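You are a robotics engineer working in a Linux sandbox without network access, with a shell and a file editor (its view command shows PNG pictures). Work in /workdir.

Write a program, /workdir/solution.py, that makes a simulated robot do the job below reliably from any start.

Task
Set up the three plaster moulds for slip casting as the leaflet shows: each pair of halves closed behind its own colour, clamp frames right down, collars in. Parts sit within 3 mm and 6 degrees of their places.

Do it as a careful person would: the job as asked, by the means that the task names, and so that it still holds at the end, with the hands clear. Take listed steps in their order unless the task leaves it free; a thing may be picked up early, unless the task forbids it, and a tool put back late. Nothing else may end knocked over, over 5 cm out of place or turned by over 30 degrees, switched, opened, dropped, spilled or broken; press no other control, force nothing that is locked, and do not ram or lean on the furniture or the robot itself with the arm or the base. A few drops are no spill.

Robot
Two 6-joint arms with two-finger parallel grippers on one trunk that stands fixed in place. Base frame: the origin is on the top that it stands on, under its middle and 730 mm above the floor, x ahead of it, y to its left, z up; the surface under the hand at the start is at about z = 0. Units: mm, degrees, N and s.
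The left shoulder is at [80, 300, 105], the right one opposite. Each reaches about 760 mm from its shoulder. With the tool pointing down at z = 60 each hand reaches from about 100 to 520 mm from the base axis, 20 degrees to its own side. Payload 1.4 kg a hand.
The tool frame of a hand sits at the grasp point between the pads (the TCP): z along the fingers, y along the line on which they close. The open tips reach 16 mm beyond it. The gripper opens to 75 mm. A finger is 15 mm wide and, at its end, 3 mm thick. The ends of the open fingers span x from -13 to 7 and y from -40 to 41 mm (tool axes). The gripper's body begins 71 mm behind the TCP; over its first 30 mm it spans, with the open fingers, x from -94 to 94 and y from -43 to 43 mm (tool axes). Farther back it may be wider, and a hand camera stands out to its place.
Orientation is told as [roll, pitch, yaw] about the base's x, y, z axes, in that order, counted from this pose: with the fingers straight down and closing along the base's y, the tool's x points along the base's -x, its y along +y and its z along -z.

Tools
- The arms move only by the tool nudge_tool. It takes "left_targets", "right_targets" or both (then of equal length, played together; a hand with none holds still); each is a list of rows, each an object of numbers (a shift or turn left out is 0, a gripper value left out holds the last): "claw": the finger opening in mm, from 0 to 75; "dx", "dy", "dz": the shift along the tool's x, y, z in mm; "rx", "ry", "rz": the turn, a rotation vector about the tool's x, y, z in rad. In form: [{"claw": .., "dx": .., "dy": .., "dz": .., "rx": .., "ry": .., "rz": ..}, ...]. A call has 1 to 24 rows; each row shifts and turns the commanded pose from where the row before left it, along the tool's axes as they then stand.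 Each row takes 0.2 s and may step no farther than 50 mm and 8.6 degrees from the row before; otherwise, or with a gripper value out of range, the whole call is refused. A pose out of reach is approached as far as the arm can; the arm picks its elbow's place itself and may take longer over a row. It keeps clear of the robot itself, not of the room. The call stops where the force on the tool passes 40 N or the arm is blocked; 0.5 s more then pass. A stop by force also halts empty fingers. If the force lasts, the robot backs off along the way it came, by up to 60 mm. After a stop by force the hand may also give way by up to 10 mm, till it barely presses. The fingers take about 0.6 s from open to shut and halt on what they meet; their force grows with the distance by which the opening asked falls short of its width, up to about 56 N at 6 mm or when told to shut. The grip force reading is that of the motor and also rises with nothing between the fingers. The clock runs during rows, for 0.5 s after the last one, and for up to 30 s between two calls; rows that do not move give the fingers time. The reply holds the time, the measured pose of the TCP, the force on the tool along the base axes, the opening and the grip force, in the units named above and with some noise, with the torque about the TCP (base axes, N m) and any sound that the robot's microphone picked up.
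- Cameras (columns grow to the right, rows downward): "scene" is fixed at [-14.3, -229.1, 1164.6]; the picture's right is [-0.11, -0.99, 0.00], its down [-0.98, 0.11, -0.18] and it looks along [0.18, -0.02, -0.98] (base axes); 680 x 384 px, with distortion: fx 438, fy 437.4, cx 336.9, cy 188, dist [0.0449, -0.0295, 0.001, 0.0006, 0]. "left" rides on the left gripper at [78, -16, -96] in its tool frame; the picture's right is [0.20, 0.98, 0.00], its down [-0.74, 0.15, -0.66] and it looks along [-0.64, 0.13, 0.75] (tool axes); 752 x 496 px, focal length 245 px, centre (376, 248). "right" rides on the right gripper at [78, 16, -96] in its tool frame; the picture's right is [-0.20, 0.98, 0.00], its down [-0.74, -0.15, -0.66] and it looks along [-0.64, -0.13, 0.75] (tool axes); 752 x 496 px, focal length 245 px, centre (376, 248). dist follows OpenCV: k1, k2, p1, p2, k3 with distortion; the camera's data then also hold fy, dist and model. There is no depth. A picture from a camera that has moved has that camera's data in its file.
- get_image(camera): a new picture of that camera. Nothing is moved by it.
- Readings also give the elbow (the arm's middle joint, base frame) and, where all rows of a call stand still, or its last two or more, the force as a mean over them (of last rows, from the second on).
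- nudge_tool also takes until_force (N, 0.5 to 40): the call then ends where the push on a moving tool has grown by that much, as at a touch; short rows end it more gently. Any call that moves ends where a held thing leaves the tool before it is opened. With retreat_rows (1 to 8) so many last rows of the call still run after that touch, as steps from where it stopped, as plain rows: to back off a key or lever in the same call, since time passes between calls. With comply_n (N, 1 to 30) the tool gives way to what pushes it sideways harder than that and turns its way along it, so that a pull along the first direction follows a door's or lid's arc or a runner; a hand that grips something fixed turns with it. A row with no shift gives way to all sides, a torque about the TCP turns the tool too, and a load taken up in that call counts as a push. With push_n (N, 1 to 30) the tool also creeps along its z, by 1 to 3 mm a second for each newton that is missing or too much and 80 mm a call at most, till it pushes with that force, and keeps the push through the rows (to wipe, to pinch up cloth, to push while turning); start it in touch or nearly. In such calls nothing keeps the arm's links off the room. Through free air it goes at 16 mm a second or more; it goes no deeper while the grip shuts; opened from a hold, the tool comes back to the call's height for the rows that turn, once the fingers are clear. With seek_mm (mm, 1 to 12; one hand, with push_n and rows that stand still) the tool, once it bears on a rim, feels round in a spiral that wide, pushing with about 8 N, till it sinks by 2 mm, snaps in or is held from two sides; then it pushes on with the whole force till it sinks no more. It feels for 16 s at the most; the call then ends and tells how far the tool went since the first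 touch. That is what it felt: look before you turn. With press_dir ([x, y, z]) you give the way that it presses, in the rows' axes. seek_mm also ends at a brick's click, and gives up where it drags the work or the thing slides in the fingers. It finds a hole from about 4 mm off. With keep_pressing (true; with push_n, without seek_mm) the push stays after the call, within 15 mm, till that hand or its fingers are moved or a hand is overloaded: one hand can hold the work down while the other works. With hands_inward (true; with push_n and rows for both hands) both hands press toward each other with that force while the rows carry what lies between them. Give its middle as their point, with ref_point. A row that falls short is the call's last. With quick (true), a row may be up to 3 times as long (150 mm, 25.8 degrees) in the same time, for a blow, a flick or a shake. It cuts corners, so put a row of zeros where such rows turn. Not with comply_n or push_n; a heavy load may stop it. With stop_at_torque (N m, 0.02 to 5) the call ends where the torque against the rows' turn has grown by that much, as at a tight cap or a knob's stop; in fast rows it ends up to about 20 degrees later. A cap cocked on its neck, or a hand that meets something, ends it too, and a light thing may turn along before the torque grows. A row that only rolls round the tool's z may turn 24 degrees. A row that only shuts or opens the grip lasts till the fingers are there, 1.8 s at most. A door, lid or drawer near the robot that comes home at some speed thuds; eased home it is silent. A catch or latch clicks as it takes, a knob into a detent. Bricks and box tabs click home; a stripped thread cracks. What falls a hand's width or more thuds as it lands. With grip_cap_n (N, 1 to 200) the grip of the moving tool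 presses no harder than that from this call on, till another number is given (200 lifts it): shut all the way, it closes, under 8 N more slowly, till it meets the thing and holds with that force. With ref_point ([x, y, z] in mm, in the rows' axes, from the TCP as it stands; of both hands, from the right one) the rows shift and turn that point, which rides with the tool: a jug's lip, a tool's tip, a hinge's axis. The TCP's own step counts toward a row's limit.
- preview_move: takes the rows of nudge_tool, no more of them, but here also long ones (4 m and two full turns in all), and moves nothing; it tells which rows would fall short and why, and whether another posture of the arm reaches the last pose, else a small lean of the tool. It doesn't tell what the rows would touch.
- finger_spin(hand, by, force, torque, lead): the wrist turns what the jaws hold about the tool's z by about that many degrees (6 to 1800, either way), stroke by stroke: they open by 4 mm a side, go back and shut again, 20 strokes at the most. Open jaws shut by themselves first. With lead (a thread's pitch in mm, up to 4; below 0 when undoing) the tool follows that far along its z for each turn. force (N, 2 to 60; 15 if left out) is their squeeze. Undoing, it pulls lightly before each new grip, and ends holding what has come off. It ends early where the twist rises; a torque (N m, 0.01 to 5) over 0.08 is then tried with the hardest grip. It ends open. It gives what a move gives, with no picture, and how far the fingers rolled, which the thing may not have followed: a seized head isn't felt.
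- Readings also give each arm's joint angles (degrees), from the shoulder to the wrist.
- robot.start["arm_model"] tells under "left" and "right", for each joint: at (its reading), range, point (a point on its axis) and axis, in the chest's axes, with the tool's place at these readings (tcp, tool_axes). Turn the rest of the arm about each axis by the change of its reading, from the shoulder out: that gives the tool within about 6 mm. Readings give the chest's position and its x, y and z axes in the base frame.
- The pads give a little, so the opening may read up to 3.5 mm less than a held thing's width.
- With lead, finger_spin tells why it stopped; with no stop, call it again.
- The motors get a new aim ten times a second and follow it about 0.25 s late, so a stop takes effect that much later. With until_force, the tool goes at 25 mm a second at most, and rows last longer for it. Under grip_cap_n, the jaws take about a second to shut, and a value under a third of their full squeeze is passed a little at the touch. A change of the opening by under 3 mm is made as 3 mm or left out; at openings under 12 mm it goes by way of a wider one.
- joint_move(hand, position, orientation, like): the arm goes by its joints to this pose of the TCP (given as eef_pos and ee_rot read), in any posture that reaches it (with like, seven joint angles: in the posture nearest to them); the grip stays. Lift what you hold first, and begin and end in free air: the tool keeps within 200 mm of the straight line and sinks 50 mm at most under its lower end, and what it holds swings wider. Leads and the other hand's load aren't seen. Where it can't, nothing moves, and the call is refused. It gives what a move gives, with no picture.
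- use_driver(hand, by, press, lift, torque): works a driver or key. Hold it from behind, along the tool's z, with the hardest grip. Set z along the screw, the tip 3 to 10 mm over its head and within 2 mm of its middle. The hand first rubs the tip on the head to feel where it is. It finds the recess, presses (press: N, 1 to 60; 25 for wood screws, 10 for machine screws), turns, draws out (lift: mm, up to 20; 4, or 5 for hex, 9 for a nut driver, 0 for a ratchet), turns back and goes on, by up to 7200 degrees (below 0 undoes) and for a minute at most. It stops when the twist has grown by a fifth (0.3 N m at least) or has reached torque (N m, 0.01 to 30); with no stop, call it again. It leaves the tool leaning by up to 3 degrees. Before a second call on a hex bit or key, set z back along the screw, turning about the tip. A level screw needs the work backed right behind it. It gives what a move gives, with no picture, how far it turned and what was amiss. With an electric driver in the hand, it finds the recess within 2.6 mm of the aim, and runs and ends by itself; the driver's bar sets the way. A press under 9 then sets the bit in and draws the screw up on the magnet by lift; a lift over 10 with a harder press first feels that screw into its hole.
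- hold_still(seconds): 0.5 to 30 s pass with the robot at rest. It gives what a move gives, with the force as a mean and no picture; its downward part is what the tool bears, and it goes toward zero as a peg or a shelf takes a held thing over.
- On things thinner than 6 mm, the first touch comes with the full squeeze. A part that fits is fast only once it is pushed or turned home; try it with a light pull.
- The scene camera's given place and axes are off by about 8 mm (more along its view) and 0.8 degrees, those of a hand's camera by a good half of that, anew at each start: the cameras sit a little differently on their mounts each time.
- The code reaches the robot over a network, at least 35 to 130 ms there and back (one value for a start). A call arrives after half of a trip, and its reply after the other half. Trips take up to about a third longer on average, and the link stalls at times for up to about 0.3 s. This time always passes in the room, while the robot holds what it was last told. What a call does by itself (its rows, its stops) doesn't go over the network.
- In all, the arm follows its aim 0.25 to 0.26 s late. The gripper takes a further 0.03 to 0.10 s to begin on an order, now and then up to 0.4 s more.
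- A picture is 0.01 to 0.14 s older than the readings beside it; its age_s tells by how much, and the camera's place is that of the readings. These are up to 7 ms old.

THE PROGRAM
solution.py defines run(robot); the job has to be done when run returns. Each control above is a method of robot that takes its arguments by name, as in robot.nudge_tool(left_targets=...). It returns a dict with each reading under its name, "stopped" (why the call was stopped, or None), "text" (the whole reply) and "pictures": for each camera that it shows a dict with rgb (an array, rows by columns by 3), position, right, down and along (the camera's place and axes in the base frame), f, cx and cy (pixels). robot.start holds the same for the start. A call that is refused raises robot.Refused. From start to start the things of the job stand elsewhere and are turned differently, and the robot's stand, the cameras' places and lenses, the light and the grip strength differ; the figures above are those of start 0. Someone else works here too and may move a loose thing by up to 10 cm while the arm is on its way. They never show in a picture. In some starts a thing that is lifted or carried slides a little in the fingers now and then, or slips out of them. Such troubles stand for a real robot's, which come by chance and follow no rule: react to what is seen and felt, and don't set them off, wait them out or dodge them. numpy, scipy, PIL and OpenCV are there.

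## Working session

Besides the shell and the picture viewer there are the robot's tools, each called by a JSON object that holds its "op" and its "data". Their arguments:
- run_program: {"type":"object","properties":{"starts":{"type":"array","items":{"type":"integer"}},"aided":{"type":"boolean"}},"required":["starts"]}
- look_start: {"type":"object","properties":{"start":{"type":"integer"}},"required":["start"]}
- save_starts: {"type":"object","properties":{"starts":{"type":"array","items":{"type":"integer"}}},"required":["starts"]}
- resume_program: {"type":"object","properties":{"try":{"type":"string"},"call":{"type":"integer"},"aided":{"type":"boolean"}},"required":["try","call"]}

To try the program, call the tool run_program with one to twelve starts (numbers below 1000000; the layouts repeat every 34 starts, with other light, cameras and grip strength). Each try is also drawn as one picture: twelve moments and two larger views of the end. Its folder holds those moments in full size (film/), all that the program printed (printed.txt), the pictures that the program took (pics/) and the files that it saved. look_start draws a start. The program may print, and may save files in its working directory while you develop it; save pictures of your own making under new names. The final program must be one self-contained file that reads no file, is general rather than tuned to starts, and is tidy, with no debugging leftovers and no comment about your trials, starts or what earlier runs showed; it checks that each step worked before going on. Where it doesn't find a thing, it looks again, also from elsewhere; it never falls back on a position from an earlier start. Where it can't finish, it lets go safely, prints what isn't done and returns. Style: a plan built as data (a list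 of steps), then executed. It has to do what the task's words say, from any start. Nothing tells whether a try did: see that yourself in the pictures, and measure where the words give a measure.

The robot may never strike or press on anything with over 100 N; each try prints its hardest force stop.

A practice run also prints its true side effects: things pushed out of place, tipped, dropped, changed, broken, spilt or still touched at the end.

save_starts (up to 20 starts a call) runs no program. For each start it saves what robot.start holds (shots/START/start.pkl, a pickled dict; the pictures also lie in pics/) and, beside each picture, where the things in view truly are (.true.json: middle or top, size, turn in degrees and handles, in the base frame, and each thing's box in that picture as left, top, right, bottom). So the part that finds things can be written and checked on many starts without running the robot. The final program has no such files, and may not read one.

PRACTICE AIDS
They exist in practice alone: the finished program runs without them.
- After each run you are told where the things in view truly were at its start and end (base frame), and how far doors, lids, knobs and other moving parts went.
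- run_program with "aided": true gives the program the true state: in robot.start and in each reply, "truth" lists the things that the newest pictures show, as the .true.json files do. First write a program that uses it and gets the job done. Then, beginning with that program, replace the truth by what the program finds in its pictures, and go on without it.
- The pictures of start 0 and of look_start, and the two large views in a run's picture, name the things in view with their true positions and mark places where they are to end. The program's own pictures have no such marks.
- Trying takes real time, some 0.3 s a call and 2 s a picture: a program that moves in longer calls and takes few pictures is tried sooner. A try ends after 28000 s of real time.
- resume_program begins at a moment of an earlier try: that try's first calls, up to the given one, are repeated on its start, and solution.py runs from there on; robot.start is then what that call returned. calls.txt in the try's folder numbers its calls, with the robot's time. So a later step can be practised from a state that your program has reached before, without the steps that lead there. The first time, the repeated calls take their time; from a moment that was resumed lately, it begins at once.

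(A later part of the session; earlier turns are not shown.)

View /workdir/v/sheet0.png

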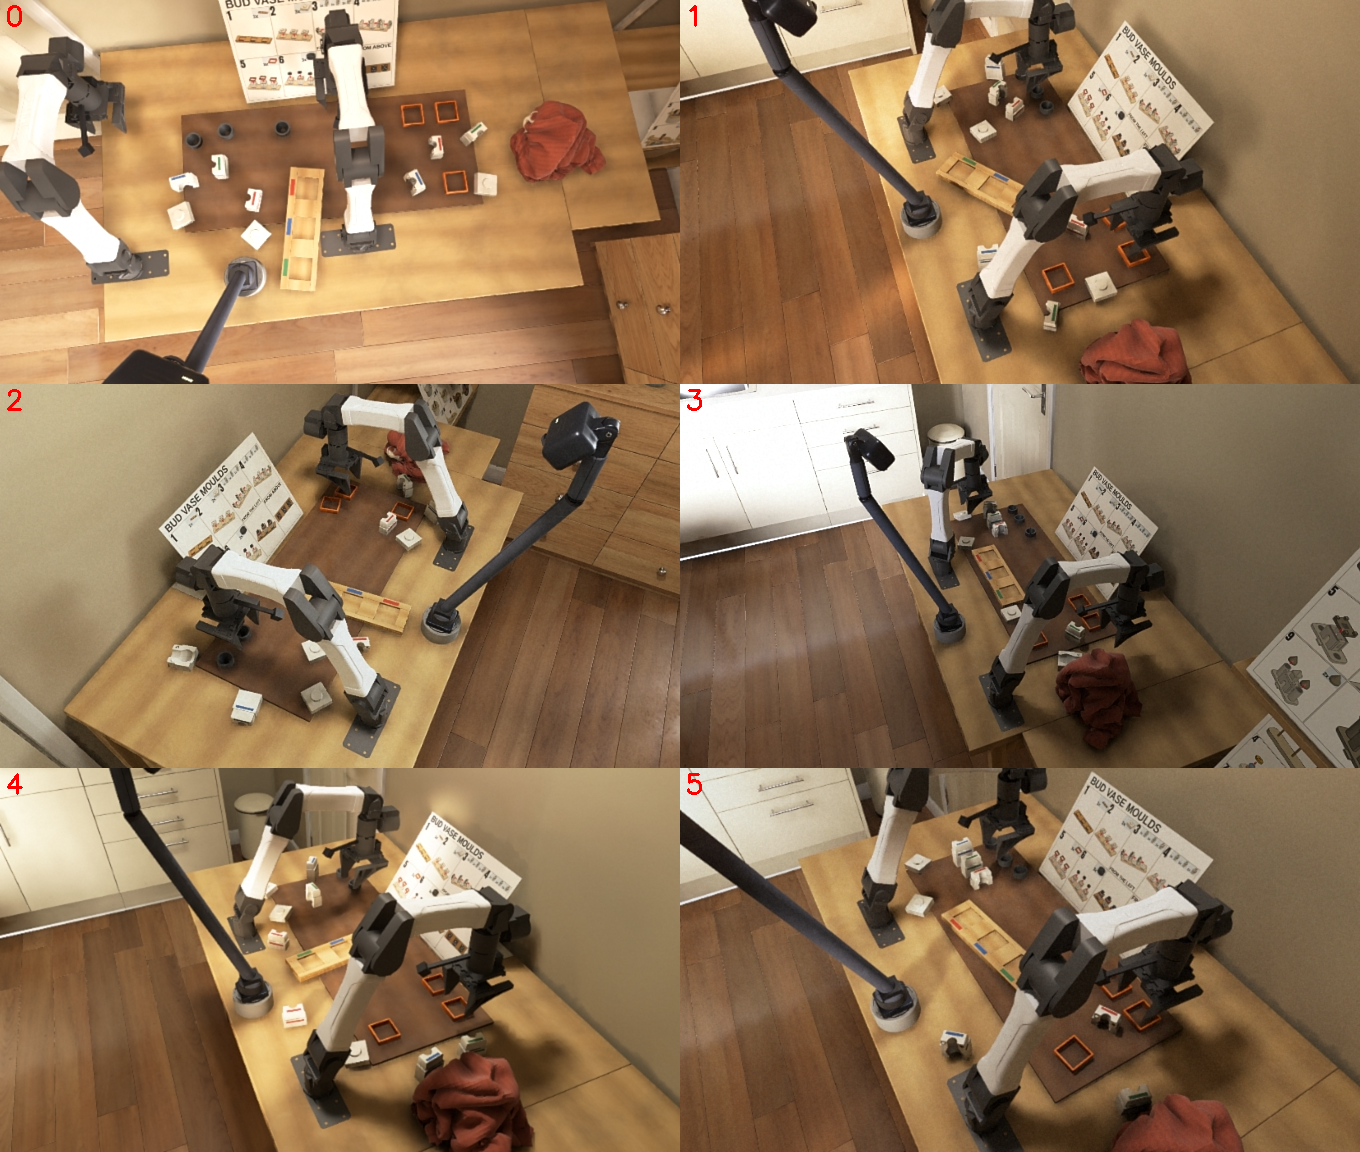

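View /workdir/v/sheet1.png

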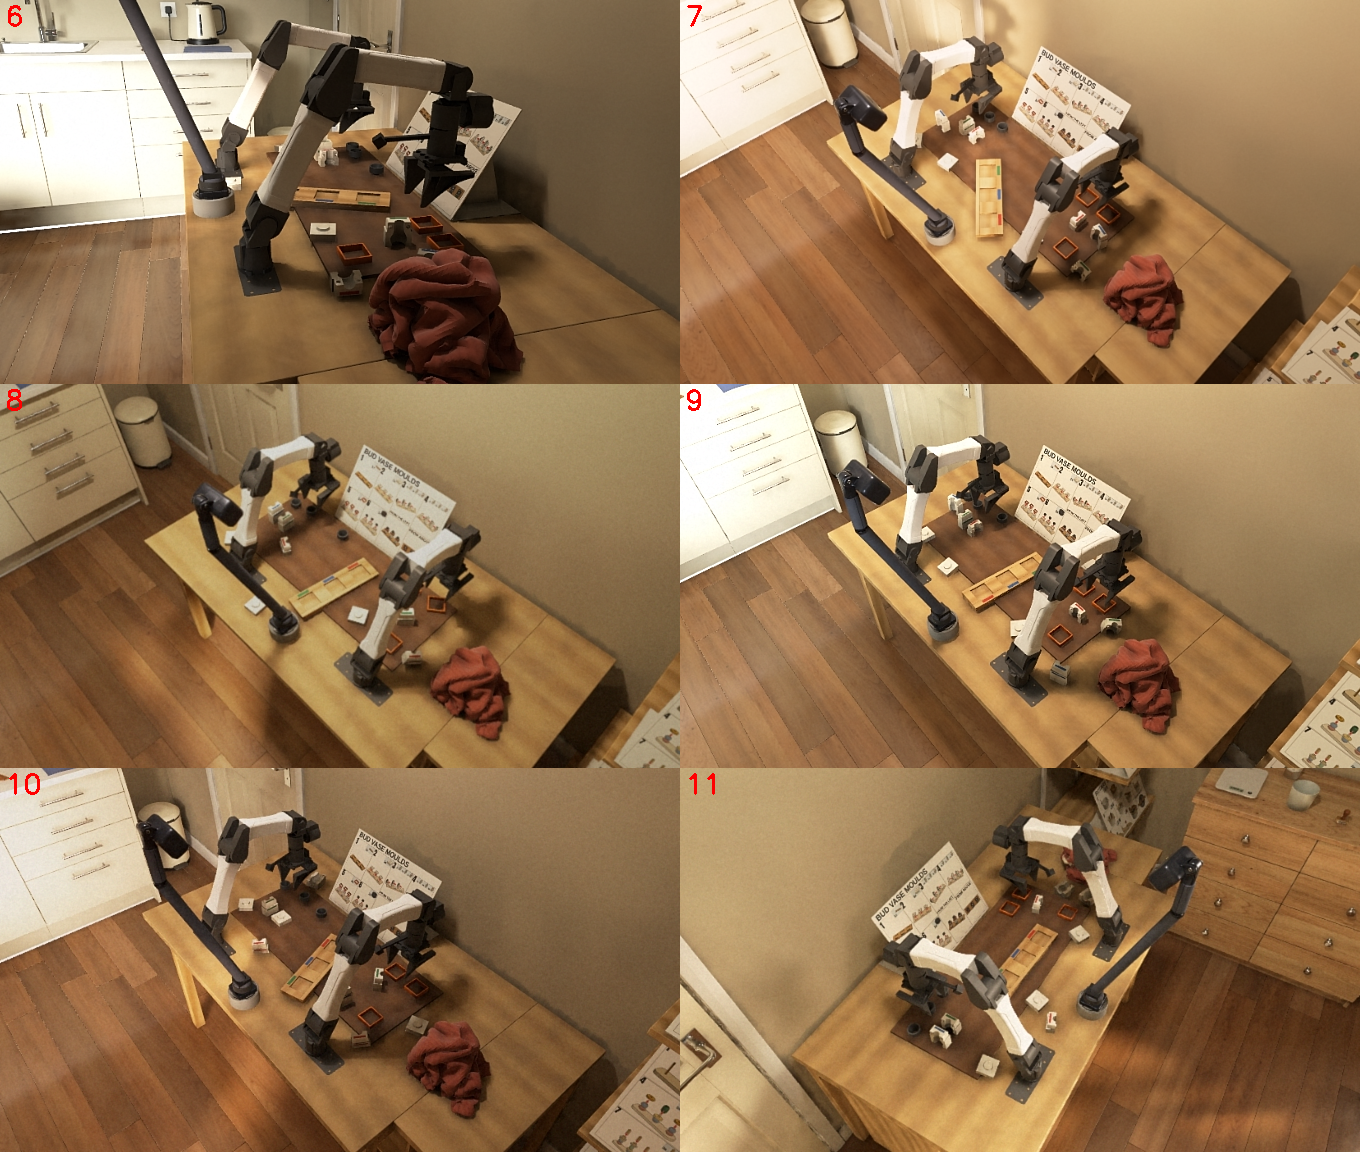

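View /workdir/v/sheet2.png

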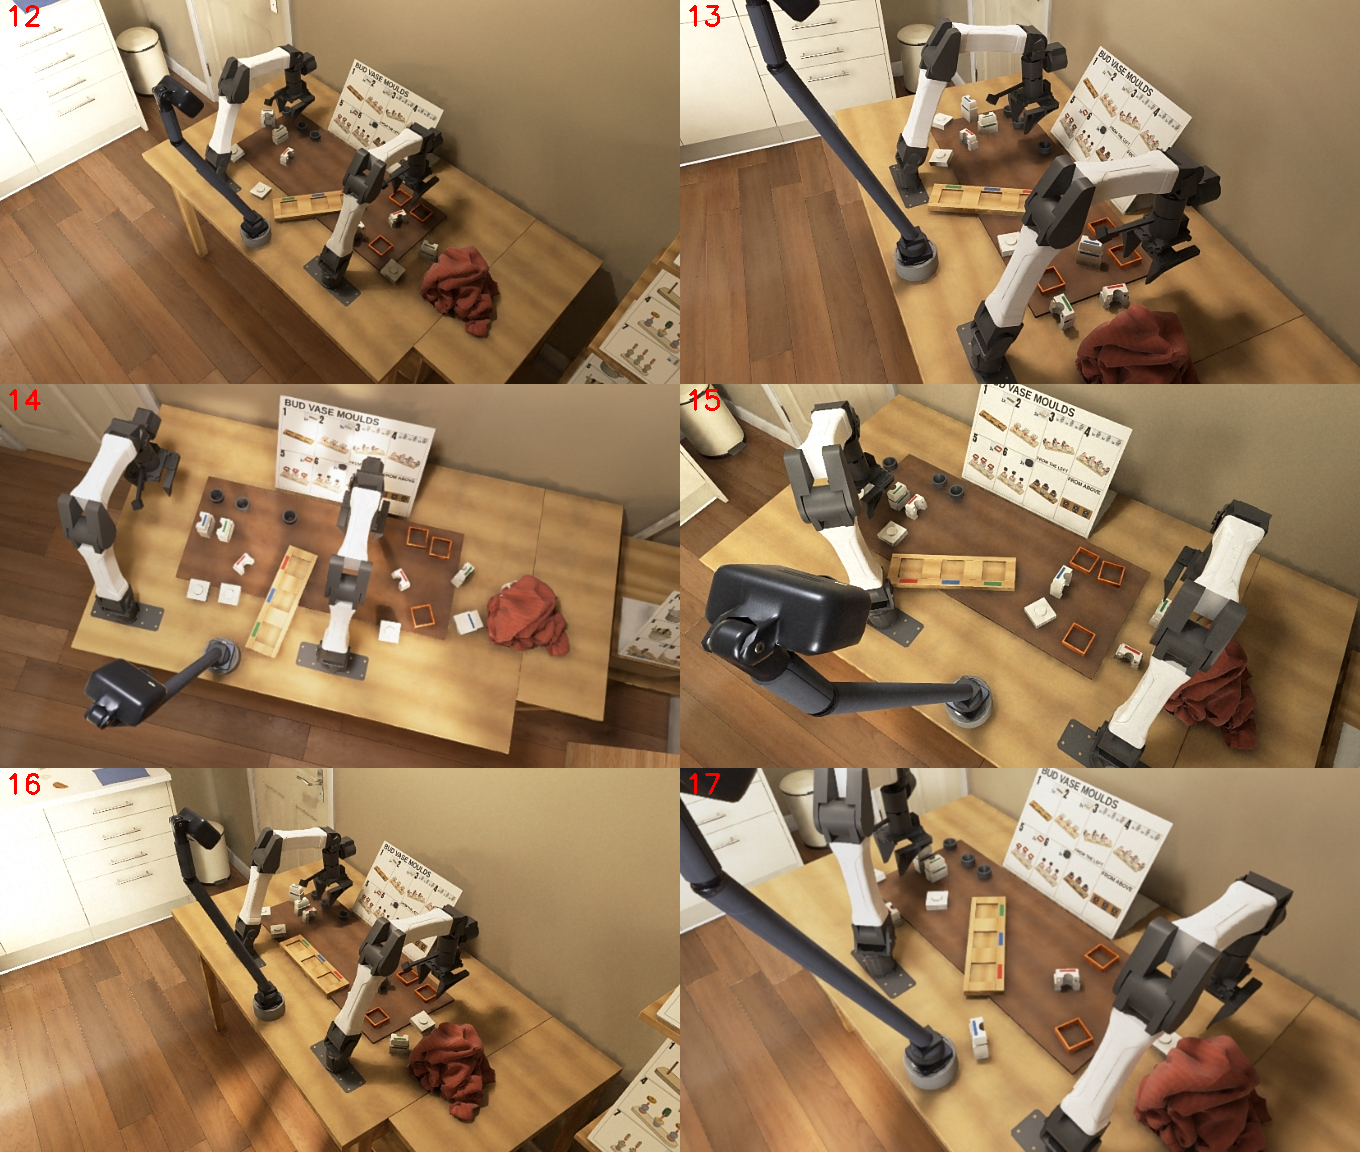

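View /workdir/v/sheet3.png

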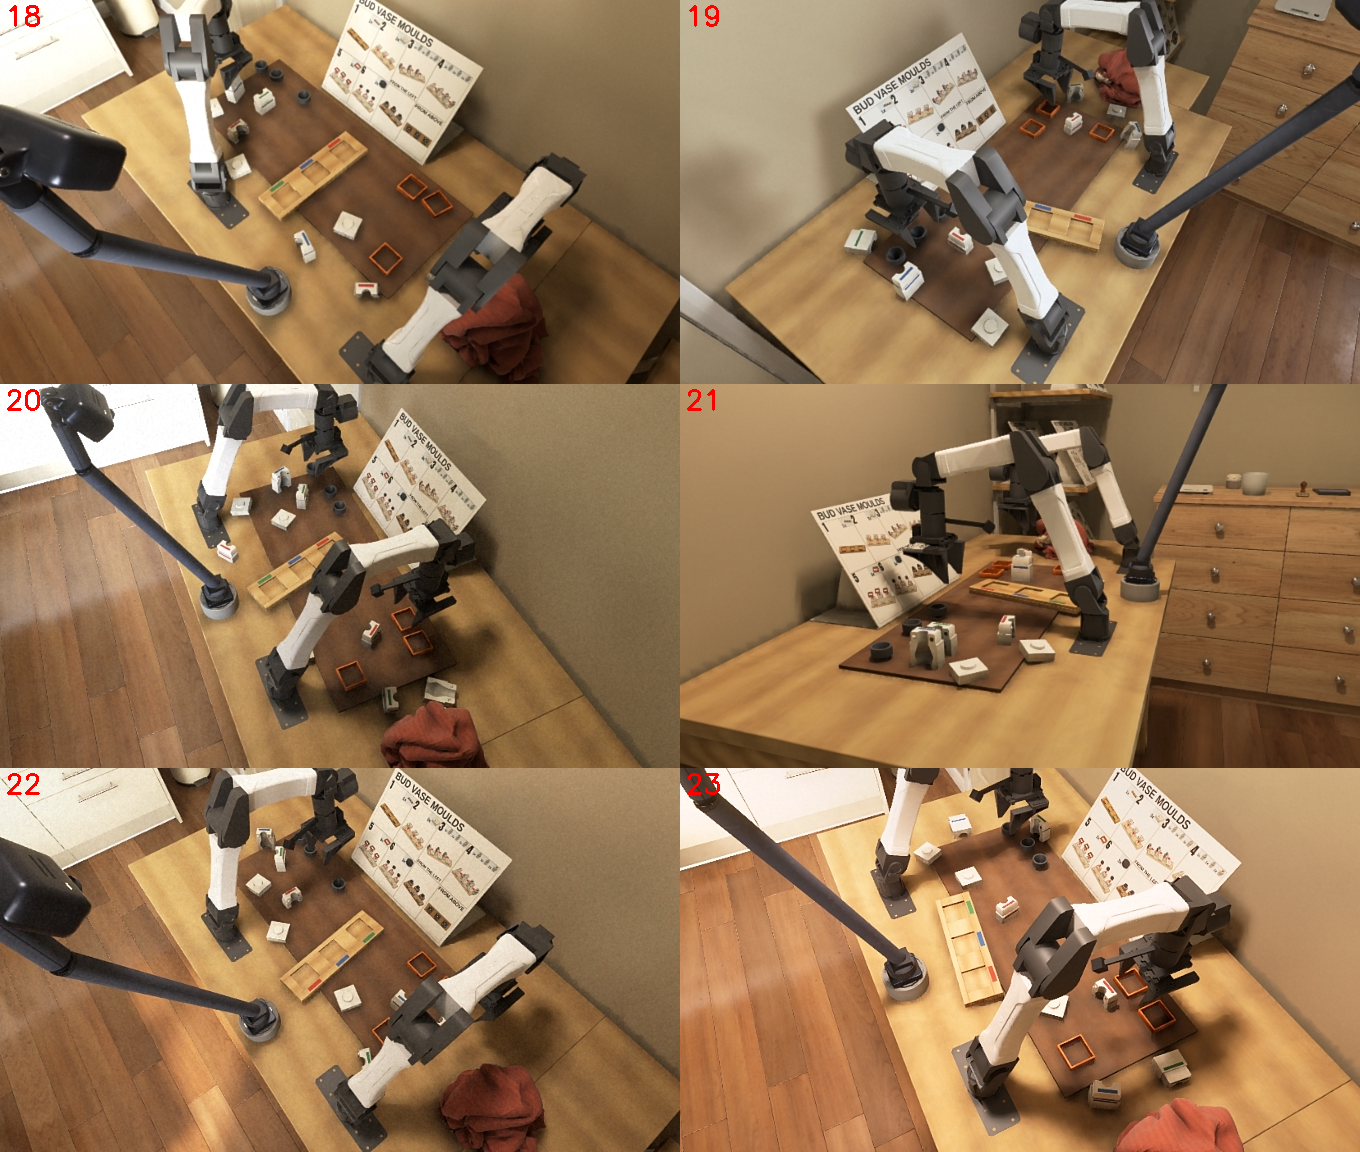

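```bash
cd /workdir && cat > tab.py <<'E'
import json,glob
for i in range(34):
    th={}
    for c in ['scene','left','right']:
        for t in json.load(open(f'shots/{i}/pics/000_{c}.true.json'))['things']:
            th[(t['name'],tuple(t['centre']))]=t
    out=[]
    for k in sorted(th):
        t=th[k]
        n={'casting bed':'BED','mould foot':'F','short mould half':'S','medium mould half':'M','tall mould half':'T','clamp frame':'C','pouring collar':'P'}.get(t['name'],t['name'])
        c=[int(x) for x in t['centre']]
        s=f"{n}({c[0]},{c[1]},{c[2]}"
        if n not in 'P': s+=f" y{int(t['yaw'])}"
        if t['tilt']>0: s+=f" t{t['tilt']}"
        out.append(s+')')
    print(i,len(out),' '.join(out))
E
python3 tab.py
```

```text
0 16 BED(108,-158,17 y169 t3) C(184,-578,17 y-91) C(384,-587,17 y-91) C(386,-492,17 y-91) M(294,43,38 y-91) M(308,-645,38 y33) F(104,-34,17 y43 t8) F(170,-659,18 y78 t12) F(178,159,19 y15 t13) P(377,111,22) P(385,-131,22) P(394,23,22) S(196,-37,32 y-105) S(285,-539,32 y-91) T(192,-464,44 y-72) T(260,139,44 y10)
1 16 BED(204,26,18 y126) C(255,-280,17 y-90) C(455,-285,17 y-90) C(463,-177,17 y100) M(199,-366,35 y-33 t13) M(339,354,38 y121) F(174,425,18 y10 t11) F(247,233,21 y15) F(338,-337,21 y-92) P(442,420,22) P(455,250,22) P(455,325,22) S(356,-174,32 y-139) S(361,276,32 y-59) T(120,-178,35 y-105) T(368,465,41 y-130 t16)
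2 16 BED(243,45,18 y6) C(249,-345,17 y-90) C(449,-351,17 y-90) C(464,-271,17 y105) M(285,-447,29 y-127) M(552,382,15 y-164 t90) F(187,-245,21 y-116) F(197,329,21 y147) F(260,215,21 y141) P(446,345,22) P(450,259,22) P(469,107,22) S(166,159,29 y-57 t12) S(266,-266,32 y169) T(150,-375,39 y67 t10) T(334,425,14 y-113 t88)Traceback (most recent call last):
  File "/workdir/tab.py", line 13, in <module>
    if n not in 'P': s+=f" y{int(t['yaw'])}"
                                 ~^^^^^^^
KeyError: 'yaw'
```

```bash
cd /workdir && sed -i "s/int(t\['yaw'\])/int(t.get('yaw',999))/; s/t\['tilt'\]>0/t.get('tilt',0)>0/" tab.py && python3 tab.py; cat shots/3/pics/000_scene.true.json | python3 -c "
import json,sys
for t in json.load(sys.stdin)['things']:
    if 'yaw' not in t: print(t)"
```

```text
0 16 BED(108,-158,17 y169 t3) C(184,-578,17 y-91) C(384,-587,17 y-91) C(386,-492,17 y-91) M(294,43,38 y-91) M(308,-645,38 y33) F(104,-34,17 y43 t8) F(170,-659,18 y78 t12) F(178,159,19 y15 t13) P(377,111,22) P(385,-131,22) P(394,23,22) S(196,-37,32 y-105) S(285,-539,32 y-91) T(192,-464,44 y-72) T(260,139,44 y10)
1 16 BED(204,26,18 y126) C(255,-280,17 y-90) C(455,-285,17 y-90) C(463,-177,17 y100) M(199,-366,35 y-33 t13) M(339,354,38 y121) F(174,425,18 y10 t11) F(247,233,21 y15) F(338,-337,21 y-92) P(442,420,22) P(455,250,22) P(455,325,22) S(356,-174,32 y-139) S(361,276,32 y-59) T(120,-178,35 y-105) T(368,465,41 y-130 t16)
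2 16 BED(243,45,18 y6) C(249,-345,17 y-90) C(449,-351,17 y-90) C(464,-271,17 y105) M(285,-447,29 y-127) M(552,382,15 y-164 t90) F(187,-245,21 y-116) F(197,329,21 y147) F(260,215,21 y141) P(446,345,22) P(450,259,22) P(469,107,22) S(166,159,29 y-57 t12) S(266,-266,32 y169) T(150,-375,39 y67 t10) T(334,425,14 y-113 t88)
3 16 BED(230,183,18 y-89) C(233,-147,17 y-89) C(432,-54,17 y-89) C(433,-149,17 y-89) M(324,478,38 y-89) M(349,-187,38 y-151) F(181,403,21 y-30) F(204,-18,21 y-178) F(222,587,20 y-172 t16) P(423,536,22) P(424,461,22) P(430,360,22) rust red t-shirt(307,-397,44 y999) S(325,418,32 y91) T(294,-264,15 y158 t90) T(330,543,44 y68)
4 16 BED(287,85,18 y-173) C(255,-230,17 y-90) C(455,-235,17 y-90) C(455,-140,17 y-90) M(301,357,38 y6) M(412,-358,29 y-97) F(165,-262,17 y-106 t9) F(180,480,19 y-62 t11) F(183,330,19 y-136 t12) P(447,459,22) P(455,375,22) P(466,231,22) S(75,-99,23 y-101) S(133,201,23 y-133) T(293,-369,35 y-79) T(351,496,44 y-36)
5 16 BED(271,62,18 y-81) C(275,-286,17 y-171) C(455,-285,17 y-90) C(455,-190,17 y-90) M(316,-423,29 y-107) M(355,343,38 y-90) F(168,284,17 y37 t9) F(230,445,21 y28) mould parts board(355,50,5 y-90) P(455,325,22) P(458,418,22) P(465,257,22) S(355,284,32 y90) S(377,-260,32 y29) T(72,-157,35 y48) T(355,401,44 y-90)
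6 16 BED(276,-39,18 y-24) C(255,-330,17 y-90) C(455,-335,17 y-90) C(455,-240,17 y-90) M(355,293,38 y-90) M(363,-297,38 y77) F(54,145,12 y-6) F(219,-220,21 y-16) F(253,408,19 y97 t14) P(455,275,22) P(466,343,22) P(468,119,22) S(210,-427,15 y84 t90) S(355,234,32 y90) T(355,351,44 y-90) T(363,-449,35 y57)
7 16 BED(209,-5,18 y50) C(255,-330,17 y-90) C(455,-335,17 y-90) C(455,-240,17 y-90) M(226,-422,34 y0 t12) M(355,293,38 y-90) F(173,380,18 y47 t9) F(199,211,21 y11) mould parts board(355,0,5 y-90) P(455,200,22) P(455,275,22) P(455,350,22) S(355,-289,32 y-90) S(355,234,32 y90) T(298,370,44 y-8) T(354,-380,44 y-16)
8 16 BED(230,2,18 y171) C(205,-280,17 y-90) C(405,-190,17 y-90) C(427,-289,17 y-143) M(305,-256,38 y-134) M(305,343,38 y-90) F(-9,137,12 y5) F(120,433,17 y-137 t9) F(205,-138,21 y117) mould parts board(305,50,5 y-90) P(405,400,22) P(419,153,22) P(420,327,22) S(212,-367,29 y-129 t12) S(227,255,32 y153) T(305,401,44 y-90)
9 16 BED(282,10,18 y-5) C(255,-280,17 y-90) C(455,-285,17 y-90) C(455,-190,17 y-90) M(355,343,38 y-90) M(396,-370,34 y49 t13) F(166,201,16 y92 t10) F(176,-174,18 y140 t10) F(197,392,21 y-1) P(450,388,22) P(458,461,13 t3) P(471,262,22) S(355,-259,32 y-2) S(355,284,32 y90) T(154,-385,35 y-161) T(372,432,44 y6)
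10 16 BED(265,-51,18 y-161) C(255,-330,17 y-90) C(455,-335,17 y-90) C(455,-240,17 y-90) M(309,302,38 y-89) M(372,-240,38 y133) F(257,388,21 y-130) F(315,235,21 y89) F(349,-443,12 y-66) P(440,384,22) P(446,157,22) P(455,275,22) S(165,151,28 y-130 t10) S(170,-376,29 y-126 t11) T(230,-222,44 y-97) T(568,343,15 y-157 t90)
11 16 BED(286,-53,18 y87) C(253,-326,17 y-90) C(453,-330,17 y-90) C(453,-235,17 y-90) M(322,-435,15 y95 t90) M(350,298,38 y-90) F(163,75,17 y170 t9) F(169,-252,17 y157 t10) F(177,356,19 y101 t14) P(442,370,22) P(450,280,22) P(451,205,22) S(82,126,23 y23) S(366,-299,32 y15) T(219,-453,15 y78 t90) T(350,356,44 y-90)
12 16 BED(234,-61,18 y144) C(255,-330,17 y-90) C(455,-335,17 y-90) C(455,-240,17 y-90) M(347,-453,29 y-161) M(355,293,38 y-90) F(131,138,12 y12) F(179,356,18 y-95 t13) F(214,-420,17 y-85 t11) P(455,200,22) P(455,275,22) P(472,391,22) S(301,185,32 y103) S(373,-299,32 y70) T(223,-249,44 y75) T(378,391,44 y46)
13 16 BED(236,124,18 y151) C(255,-180,17 y-90) C(455,-185,17 y-90) C(455,-90,17 y-90) M(239,-276,34 y3 t11) M(355,443,38 y-90) F(175,359,18 y-127 t10) F(223,-43,21 y-10) F(234,541,21 y-142) P(455,425,22) P(455,500,22) P(470,271,22) S(272,393,32 y16) S(368,-279,23 y78) T(330,538,44 y-170) T(373,-161,44 y-131)
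14 16 BED(192,-122,18 y172) C(242,-521,17 y24) C(455,-535,17 y-90) C(471,-463,17 y-177) M(355,93,38 y-90) M(386,-610,35 y-119 t13) F(167,120,17 y2 t10) F(175,30,18 y-87 t12) F(176,-439,18 y-176 t12) P(442,-79,22) P(448,68,22) P(455,150,22) S(269,13,32 y63) S(330,-438,32 y-49) T(255,-652,14 y120 t87) T(355,151,44 y-90)
15 16 BED(244,227,18 y-60) C(255,-130,17 y-90) C(455,-116,17 y13) C(455,-40,17 y-90) M(355,493,38 y-90) M(416,-267,29 y88) F(164,499,17 y168 t9) F(255,435,21 y-90) F(265,-20,21 y-117) P(449,612,13 t3) P(460,373,22) P(469,440,22) S(278,-246,23 y2) S(355,434,32 y90) T(325,576,44 y55) T(355,-26,44 y90)
16 16 BED(222,97,18 y90) C(255,-230,17 y-90) C(455,-235,17 y-90) C(455,-140,17 y-90) M(240,-359,29 y-130) M(355,393,38 y-90) F(213,331,21 y156) F(220,468,21 y-26) F(362,-322,17 y-88 t10) mould parts board(355,100,5 y-90) P(455,375,22) P(455,450,22) P(465,265,22) S(355,334,32 y90) T(355,-126,44 y90) T(379,476,44 y-155)
17 16 BED(288,185,18 y49) C(251,-144,17 y164) C(455,-135,17 y-90) C(455,-40,17 y-90) M(194,-250,14 y99 t86) M(355,493,38 y-90) F(211,607,19 y4 t15) F(289,395,21 y-129) F(380,-271,12 y-179) P(455,400,22) P(455,475,22) P(464,577,22) S(165,422,23 y177) S(338,-40,32 y48) T(98,-28,35 y150) T(355,551,44 y-90)
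18 16 BED(296,171,18 y-180) C(255,-130,17 y-90) C(455,-40,17 y-90) C(464,-118,17 y167) M(304,-255,29 y1) M(351,460,38 y-87) F(157,337,16 y72 t8) F(224,560,21 y75) F(251,-3,21 y22) P(442,593,22) P(453,529,22) P(455,400,22) S(164,-154,28 y44 t10) S(228,426,32 y95) T(130,24,35 y-16) T(315,561,44 y-67)
19 16 BED(236,65,18 y17) C(255,-330,17 y-90) C(443,-223,17 y-3) C(455,-335,17 y-90) M(417,-448,29 y-46) M(560,367,14 y-153 t86) F(174,357,17 y-91 t12) F(235,235,21 y58) F(264,-460,12 y-74) P(455,200,22) P(455,275,22) P(455,350,22) S(344,-304,32 y170) S(355,234,32 y90) T(169,-345,40 y-135 t12) T(378,384,44 y-179)
20 16 BED(245,6,18 y-164) C(228,-348,17 y-91) C(424,-337,17 y-93) C(431,-263,17 y-91) M(282,-449,34 y159 t10) M(349,260,38 y-33) F(143,-235,17 y-100 t10) F(166,316,18 y150 t11) F(267,206,21 y-55) P(435,375,22) P(441,177,22) P(443,252,22) S(72,153,23 y-147) S(323,-269,32 y-56) T(316,350,44 y109) T(405,-476,15 y145 t90)
21 16 BED(269,124,18 y167) C(239,-132,17 y-89) C(438,-40,17 y-89) C(439,-135,17 y-89) M(330,492,38 y-89) F(148,439,18 y38 t9) F(237,567,21 y-135) mould parts board(334,199,5 y-89) P(430,550,22) P(431,315,22) P(437,422,22) rust red t-shirt(307,-397,44 y999) S(226,396,32 y9) S(402,-238,23 y-126) T(330,550,44 y-89) T(337,-28,44 y91)
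22 16 BED(267,43,18 y7) C(241,-221,17 y-90) C(440,-130,17 y-90) C(441,-225,17 y-90) M(150,-243,33 y-25 t10) M(331,413,38 y-38) F(182,198,21 y-48) F(217,-86,21 y-15) F(225,379,21 y-165) P(420,225,22) P(432,393,22) P(439,460,22) S(278,268,32 y90) S(356,-286,32 y-86) T(315,-191,44 y-170) T(334,504,44 y50)
23 16 BED(163,29,16 y81 t5) C(255,-330,17 y-90) C(455,-335,17 y-90) C(455,-240,17 y-90) M(411,-446,14 y76 t87) M(513,312,38 y11) F(191,376,21 y-153) F(255,235,21 y-90) F(267,-212,21 y47) P(437,360,22) P(455,200,22) P(455,275,22) S(294,77,32 y-75) S(380,-243,32 y4) T(254,-436,35 y-123) T(319,451,14 y-98 t87)
24 16 BED(220,-75,18 y141) C(241,-430,17 y-90) C(441,-437,17 y-90) C(452,-335,17 y156) M(323,-482,38 y-5) M(346,192,38 y-90) F(166,118,18 y139 t10) F(212,261,21 y-127) F(269,-342,21 y-96) mould parts board(344,-101,5 y-90) P(430,38,22) P(446,173,22) P(446,248,22) S(345,132,32 y90) T(346,250,44 y-90) T(364,-386,44 y-131)
25 16 BED(255,-39,18 y2) C(249,-328,17 y-90) C(463,-234,17 y-177) C(468,-331,17 y-163) M(347,296,38 y-90) M(357,-254,38 y-73) F(178,-226,19 y4 t16) F(256,405,20 y-18 t15) F(260,222,21 y57) P(437,389,22) P(447,278,22) P(455,164,22) S(241,69,32 y-39) S(327,-452,23 y-112) T(232,-418,41 y-49 t12) T(346,354,44 y-90)
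26 16 BED(274,83,18 y-155) C(284,-249,17 y102) C(447,-147,17 y-89) C(448,-242,17 y-89) M(338,385,38 y-89) M(361,-245,38 y-52) F(156,-146,17 y-155 t8) F(204,477,21 y74) F(253,249,21 y-122) P(435,242,22) P(437,443,22) P(438,368,22) S(161,-249,28 y-109 t10) S(339,325,32 y91) T(368,-140,44 y178) T(376,487,44 y170)
27 16 BED(230,102,18 y92) C(255,-230,17 y-90) C(437,-220,17 y107) C(455,-140,17 y-90) M(168,-144,34 y-83 t12) M(355,393,38 y-90) F(168,453,17 y103 t10) F(253,-313,18 y-64 t11) F(355,322,21 y59) P(459,365,22) P(463,187,22) P(480,452,22) S(147,307,15 y43 t90) S(346,-231,32 y-112) T(323,475,44 y24) T(355,-126,44 y90)
28 16 BED(191,125,18 y171) C(252,-288,17 y-90) C(451,-197,17 y-90) C(452,-292,17 y-90) M(347,336,38 y-90) M(395,-426,29 y-152) F(165,325,17 y-90 t12) F(171,-221,18 y117 t10) F(248,277,21 y-90) P(447,393,22) P(448,318,22) P(455,148,22) S(332,-255,32 y27) S(348,276,32 y90) T(277,-170,44 y104) T(361,438,44 y30)
29 16 BED(235,167,18 y-174) C(255,-230,17 y-90) C(455,-235,17 y-90) C(455,-140,17 y-90) M(355,393,38 y-90) M(374,-215,38 y166) F(179,-220,18 y-4 t14) F(180,340,19 y-36 t11) F(243,489,21 y145) P(447,516,16 t36) P(450,266,22) P(455,375,22) rust red t-shirt(307,-497,44 y999) S(280,305,32 y30) T(356,490,44 y2) T(376,-125,44 y23)
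30 16 BED(296,-153,18 y-180) C(250,-546,17 y-90) C(450,-550,17 y-90) C(450,-455,17 y-90) M(94,-558,29 y-56) M(349,78,38 y-90) F(199,6,21 y-124) F(237,144,21 y36) F(396,-643,17 y116 t8) P(445,-59,22) P(449,60,22) P(449,135,22) S(344,-437,32 y-22) S(349,18,32 y90) T(253,-668,15 y70 t90) T(333,172,44 y44)
31 16 BED(253,87,18 y-93) C(255,-230,17 y-90) C(455,-235,17 y-90) C(455,-140,17 y-90) M(355,393,38 y-90) M(374,-290,38 y172) F(237,447,21 y64) F(266,-312,18 y-94 t13) F(267,302,21 y-72) P(439,454,22) P(449,264,22) P(463,365,22) S(62,168,34 y149) S(355,-189,32 y-90) T(355,-126,44 y90) T(355,451,44 y-90)
32 16 BED(280,24,18 y40) C(255,-330,17 y-90) C(455,-335,17 y-90) C(455,-240,17 y-90) M(355,293,38 y-90) M(396,-453,29 y176) F(224,-196,21 y-154) F(244,384,21 y-120) F(255,235,21 y-90) P(455,200,22) P(455,275,22) P(455,350,22) S(231,-425,28 y124 t11) S(355,234,32 y90) T(352,391,44 y-117) T(355,-226,44 y90)
33 16 BED(283,83,18 y76) C(255,-230,17 y-90) C(451,-153,17 y-139) C(455,-235,17 y-90) M(355,-256,38 y90) M(355,393,38 y-90) F(217,342,21 y49) F(256,-327,17 y144 t8) mould parts board(355,100,5 y-90) P(451,191,22) P(467,341,22) P(474,450,22) S(118,126,23 y-38) S(355,-189,32 y-90) T(309,552,15 y-82 t90) T(355,-126,44 y90)
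{'name': 'rust red t-shirt', 'centre': [307.0, -397.0, 44.0], 'corners': [[217.0, -326.0, 3.0], [242.0, -545.0, 7.0], [391.0, -498.0, 2.0], [370.0, -322.0, 61.0]], 'top_z': 144.0, 'own_corners': [[213.0, -405.0, 3.0], [317.0, -379.0, 2.0], [226.0, -526.0, 12.0], [238.0, -338.0, 1.0]], 'lies_open': 0.12, 'neck': [417.0, -429.0, 5.0], 'box': [375, 264, 462, 365]}
```

```bash
cd /workdir && cat > kin0.py <<'E'
import numpy as np
from scipy.spatial.transform import Rotation as Rot
R0=np.diag([-1.,1,-1])
def rpy(r): return Rot.from_euler('xyz',r,degrees=True).as_matrix()@R0
def to_rpy(R): return Rot.from_matrix(R@R0).as_euler('xyz',degrees=True)
def rv(v): return Rot.from_rotvec(v).as_matrix()
def lg(R): return Rot.from_matrix(R).as_rotvec()
class Kin:
    def __init__(s,m,chest=(0,0,105.)):
        idx=[0,1,3,4,5,6]
        s.q0=np.radians(np.array(m['at'])[idx]); s.lim=np.radians(np.array(m['range'])[idx])
        s.pt=np.array(m['point'])[idx]+chest; a=np.array(m['axis'])[idx]; s.ax=a/np.linalg.norm(a,axis=1)[:,None]
        s.p0=np.array(m['tcp'])+chest; u,_,vt=np.linalg.svd(np.array(m['tool_axes']).T); s.R0=u@vt
    def fk(s,q,jac=False):
        R=np.eye(3);t=np.zeros(3);A=[];P=[]
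        for i in range(6):
            A.append(R@s.ax[i]);P.append(R@s.pt[i]+t)
            Ri=rv(s.ax[i]*(q[i]-s.q0[i]))
            t=t+R@(s.pt[i]-Ri@s.pt[i]);R=R@Ri
        p=R@s.p0+t;Rt=R@s.R0
        if jac:
            A=np.array(A);P=np.array(P)
            return p,Rt,np.vstack([np.cross(A,p-P).T,A.T]),P
        return p,Rt
    def ik(s,p,R,q=None):
        q=(s.q0 if q is None else q).copy()
        for it in range(60):
            pp,RR,J,_=s.fk(q,True)
            e=np.r_[p-pp,200*lg(R@RR.T)];J[3:]*=200
            if np.linalg.norm(e)<0.01:break
            d=J.T@np.linalg.solve(J@J.T+25*np.eye(6),e)
            q+=d*min(1,0.4/np.abs(d).max())
        return q,np.linalg.norm(e)
E
cat > reach.py <<'E'
import pickle,numpy as np
from kin0 import *
s=pickle.load(open('shots/0/start.pkl','rb'))
k=Kin(s['arm_model']['right'])
for z in [20,60,100,130,160,200,250]:
    out=[]
    for r in [100,130,160,200,250,300,350,400,450,500,550]:
        q,e=k.ik(np.array([60+r,-300,z]),rpy([0,0,0]))
        out.append('%d:%s'%(r,'x' if e>1 else '%d/%d/%d'%tuple(np.degrees(q[1:4]))))
    print(z,' '.join(out))
q,e=k.ik(np.array([400,-300,120]),rpy([0,0,0]));print(np.degrees(q));print(k.fk(q,True)[3])
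E
python3 reach.py
cat > solution.py <<'E'
import numpy as np
from scipy.spatial.transform import Rotation as Rot
R0=np.diag([-1.,1,-1])
def rpy(r): return Rot.from_euler('xyz',r,degrees=True).as_matrix()@R0
def run(robot):
    cmd={h:[np.array(robot.start[h+'_eef_pos']),rpy(robot.start[h+'_ee_rot'])] for h in('left','right')}
    def go(h,p,r,claw=None):
        p=np.array(p,float);R=rpy(r);p0,Rc=cmd[h]
        w=Rot.from_matrix(Rc.T@R).as_rotvec()
        n=int(max(np.linalg.norm(p-p0)/35,np.degrees(np.linalg.norm(w))/8))+1
        rows=[]
        for i in range(n):
            d=Rc.T@(p-p0)/n
            row=dict(dx=d[0],dy=d[1],dz=d[2],rx=w[0]/n,ry=w[1]/n,rz=w[2]/n)
            if claw is not None: row['claw']=claw
            rows.append(row);Rc=Rc@Rot.from_rotvec(w/n).as_matrix()
        for i in range(0,n,24): o=robot.nudge_tool(**{h+'_targets':rows[i:i+24]})
        cmd[h]=[p,R]
        print(h,p,r,'->',o[h+'_eef_pos'],o[h+'_ee_rot'],o[h+'_joint angles'],o[h+'_contact_force'],o['stopped'],list(o['pictures']),o['clock'])
        return o
    o=go('right',[400,-230,250],[0,-40,0]);print(o['text'])
    o=robot.get_image(camera='right');print(o['text'])
    go('right',[440,-230,300],[0,-65,0]);robot.get_image(camera='right')
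    go('right',[500,-140,330],[0,-65,0]);robot.get_image(camera='right')
    go('right',[500,-300,330],[0,-65,0]);robot.get_image(camera='right')
    go('right',[490,-300,220],[0,-55,0]);robot.get_image(camera='right')
    go('right',[490,-140,220],[0,-55,0]);robot.get_image(camera='right')
    robot.get_image(camera='scene')
E
```

```text
20 100:-25/148/57 130:-17/143/53 160:-9/138/51 200:0/130/50 250:9/118/51 300:19/105/54 350:30/90/59 400:41/71/66 450:57/43/79 500:x 550:x
60 100:-28/140/67 130:-20/136/64 160:-13/131/62 200:-4/123/60 250:6/112/60 300:17/99/63 350:28/84/67 400:40/64/75 450:60/27/91 500:x 550:x
100 100:-29/131/77 130:-21/127/74 160:-14/123/71 200:-5/115/70 250:5/105/69 300:15/92/72 350:27/76/76 400:41/53/84 450:x 500:x 550:x
130 100:-28/124/83 130:-21/120/80 160:-14/116/78 200:-6/109/76 250:4/98/76 300:15/85/78 350:27/68/83 400:43/42/93 450:x 500:x 550:x
160 100:-27/117/90 130:-20/113/87 160:-14/109/85 200:-5/102/83 250:5/91/83 300:16/77/85 350:29/59/91 400:55/13/111 450:x 500:x 550:x
200 100:-24/106/98 130:-18/102/95 160:-12/98/94 200:-3/91/92 250:7/79/93 300:19/64/96 350:35/40/104 400:x 450:x 500:x 550:x
250 100:-19/90/108 130:-13/86/106 160:-7/82/105 200:0/74/104 250:12/61/106 300:27/39/113 350:x 400:x 450:x 500:x 550:x
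[ 1.23772506e-03  2.51659141e+01  7.48853675e+01  7.99577807e+01
  8.99992011e+01 -4.23081779e-03]
[[  60.         -300.           64.1       ]
 [  80.00099921 -300.00552375  105.        ]
 [ 192.21590577 -299.97293655  343.95837228]
 [ 443.98750912 -299.95636569  360.36628107]
 [ 483.4841311  -300.05299975  286.33718197]
 [ 443.90880867 -300.03558559  251.05498319]]
```

{"op": "run_program", "data": {"starts": [0], "aided": true}}

```text
start 0: the program ran to its end; ended at 10 s after 13 calls; force stops 0; side effects: none; picture: runs/004_start0/film.png
truly, at the start (base frame, mm): casting bed middle [108.0, -158.0, 17.0], turned 169.0 degrees; mould foot middle [104.0, -34.0, 17.0], turned 43.0 degrees; short mould half middle [196.0, -37.0, 32.0], turned -105.0 degrees; short mould half middle [285.0, -539.0, 32.0], turned -91.0 degrees; clamp frame middle [184.0, -578.0, 17.0], turned -91.0 degrees; pouring collar middle [385.0, -131.0, 22.0], turned 4.0 degrees; mould foot middle [170.0, -659.0, 18.0], turned 78.0 degrees; tall mould half middle [192.0, -464.0, 44.0], turned -72.0 degrees; tall mould half middle [260.0, 139.0, 44.0], turned 10.0 degrees; clamp frame middle [386.0, -492.0, 17.0], turned -91.0 degrees; pouring collar middle [394.0, 23.0, 22.0], turned -91.0 degrees; mould foot middle [178.0, 159.0, 19.0], turned 15.0 degrees; medium mould half middle [308.0, -645.0, 38.0], turned 33.0 degrees; medium mould half middle [294.0, 43.0, 38.0], turned -91.0 degrees; clamp frame middle [384.0, -587.0, 17.0], turned -91.0 degrees; pouring collar middle [377.0, 111.0, 22.0], turned -68.0 degrees
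truly, at the end (base frame, mm): casting bed middle [108.0, -158.0, 17.0], turned 169.0 degrees; mould foot middle [104.0, -34.0, 17.0], turned 43.0 degrees; short mould half middle [196.0, -37.0, 32.0], turned -105.0 degrees; short mould half middle [285.0, -539.0, 32.0], turned -91.0 degrees; clamp frame middle [184.0, -578.0, 17.0], turned -91.0 degrees; pouring collar middle [385.0, -131.0, 22.0], turned 4.0 degrees; mould foot middle [170.0, -659.0, 18.0], turned 78.0 degrees; tall mould half middle [192.0, -464.0, 44.0], turned -72.0 degrees; tall mould half middle [260.0, 139.0, 44.0], turned 10.0 degrees; clamp frame middle [386.0, -492.0, 17.0], turned -91.0 degrees; pouring collar middle [394.0, 23.0, 22.0], turned -91.0 degrees; mould foot middle [178.0, 159.0, 19.0], turned 15.0 degrees; medium mould half middle [308.0, -645.0, 38.0], turned 33.0 degrees; medium mould half middle [294.0, 43.0, 38.0], turned -91.0 degrees; clamp frame middle [384.0, -587.0, 17.0], turned -91.0 degrees; pouring collar middle [377.0, 111.0, 22.0], turned -68.0 degrees
right [ 400. -230.  250.] [0, -40, 0] -> [398.4, -230.4, 249.8] [0.0, -39.0, 0.8] [14.4, -4.8, 0.0, 86.0, 60.6, 98.5, 10.7] [0.4, -0.1, 1.5] None [] 1.9
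clock: 1.9
left_eef_pos: [397.4, 294.1, 118.2]
left_ee_rot: [-0.7, 0.7, 0.2]
left_contact_force: [-0.4, 0.7, 0.7]
left_wrist_torque: [0.01, -0.01, 0.01]
left_grip_width: 75.0
left_finger_force: 0.0
left_joint angles: [0.6, 25.2, 0.0, 75.3, 80.1, 89.3, 0.7]
left_elbow: [193.1, 299.0, 344.0]
right_eef_pos: [398.4, -230.4, 249.8]
right_ee_rot: [0.0, -39.0, 0.8]
right_contact_force: [0.4, -0.1, 1.5]
right_wrist_torque: [0.02, 0.02, 0.03]
right_grip_width: 75.0
right_finger_force: 0.0
right_joint angles: [14.4, -4.8, 0.0, 86.0, 60.6, 98.5, 10.7]
right_elbow: [58.0, -300.1, 368.0]
right joints allow a turn about the tool's z of: [110.0, -130.0]
chest position: [-0.1, -0.0, 104.9]
chest axes: [[1.0, 0.0, 0.0], [0.0, 1.0, 0.0], [0.0, 0.0, 1.0]]
taken
right [ 440. -230.  300.] [0, -65, 0] -> [438.2, -230.9, 291.9] [1.1, -62.3, -1.1] [15.2, -13.9, 0.0, 98.7, 33.7, 103.3, 7.7] [3.3, 0.4, 2.3] None [] 3.4
right [ 500. -140.  330.] [0, -65, 0] -> [503.1, -140.6, 334.8] [1.3, -66.1, 0.0] [26.8, 6.8, 0.0, 71.6, 37.6, 113.1, 11.4] [-1.5, -1.7, -2.6] None [] 4.9
right [ 500. -300.  330.] [0, -65, 0] -> [501.4, -304.2, 326.6] [0.4, -63.8, -2.6] [0.1, -1.0, 0.0, 80.5, 36.7, 92.0, 1.2] [2.3, -0.1, 2.1] None [] 6.6
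right [ 490. -300.  220.] [0, -55, 0] -> [486.4, -300.9, 218.0] [0.3, -53.9, -0.8] [-0.1, -2.7, 0.0, 100.5, 28.3, 90.3, 0.4] [1.2, 0.5, 1.7] None [] 8.2
right [ 490. -140.  220.] [0, -55, 0] -> [487.8, -139.0, 222.2] [0.9, -55.4, 1.2] [26.3, 4.9, 0.0, 92.1, 30.0, 109.7, 14.9] [-2.7, -1.0, -1.4] None [] 9.9
```

```bash
cd /workdir && ls runs/004_start0 runs/004_start0/pics; cat runs/004_start0/calls.txt | cut -c1-200; python3 -c "
from PIL import Image
import glob
fs=sorted(glob.glob('runs/004_start0/pics/*right.png'));print(fs)
im=Image.new('RGB',(1504,1488))
for i,f in enumerate(fs[-6:]): im.paste(Image.open(f).rotate(180),((i%2)*752,(i//2)*496))
im.save('v/a.png')"
```

```text
runs/004_start0:
calls.txt
film
film.png
pics
printed.txt
solution.py

runs/004_start0/pics:
000_left.json
000_left.png
000_right.json
000_right.png
000_scene.json
000_scene.png
002_right.json
002_right.png
004_right.json
004_right.png
006_right.json
006_right.png
009_right.json
009_right.png
011_right.json
011_right.png
013_right.json
013_right.png
014_scene.json
014_scene.png
1 1.9 s nudge_tool
2 2.0 s get_image
3 3.4 s nudge_tool
4 3.5 s get_image
5 4.9 s nudge_tool
6 5.0 s get_image
7 6.6 s nudge_tool
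8 6.7 s get_image
9 8.2 s nudge_tool
10 8.3 s get_image
11 9.9 s nudge_tool
12 10.0 s get_image
13 10.1 s get_image
['runs/004_start0/pics/000_right.png', 'runs/004_start0/pics/002_right.png', 'runs/004_start0/pics/004_right.png', 'runs/004_start0/pics/006_right.png', 'runs/004_start0/pics/009_right.png', 'runs/004_start0/pics/011_right.png', 'runs/004_start0/pics/013_right.png']
```

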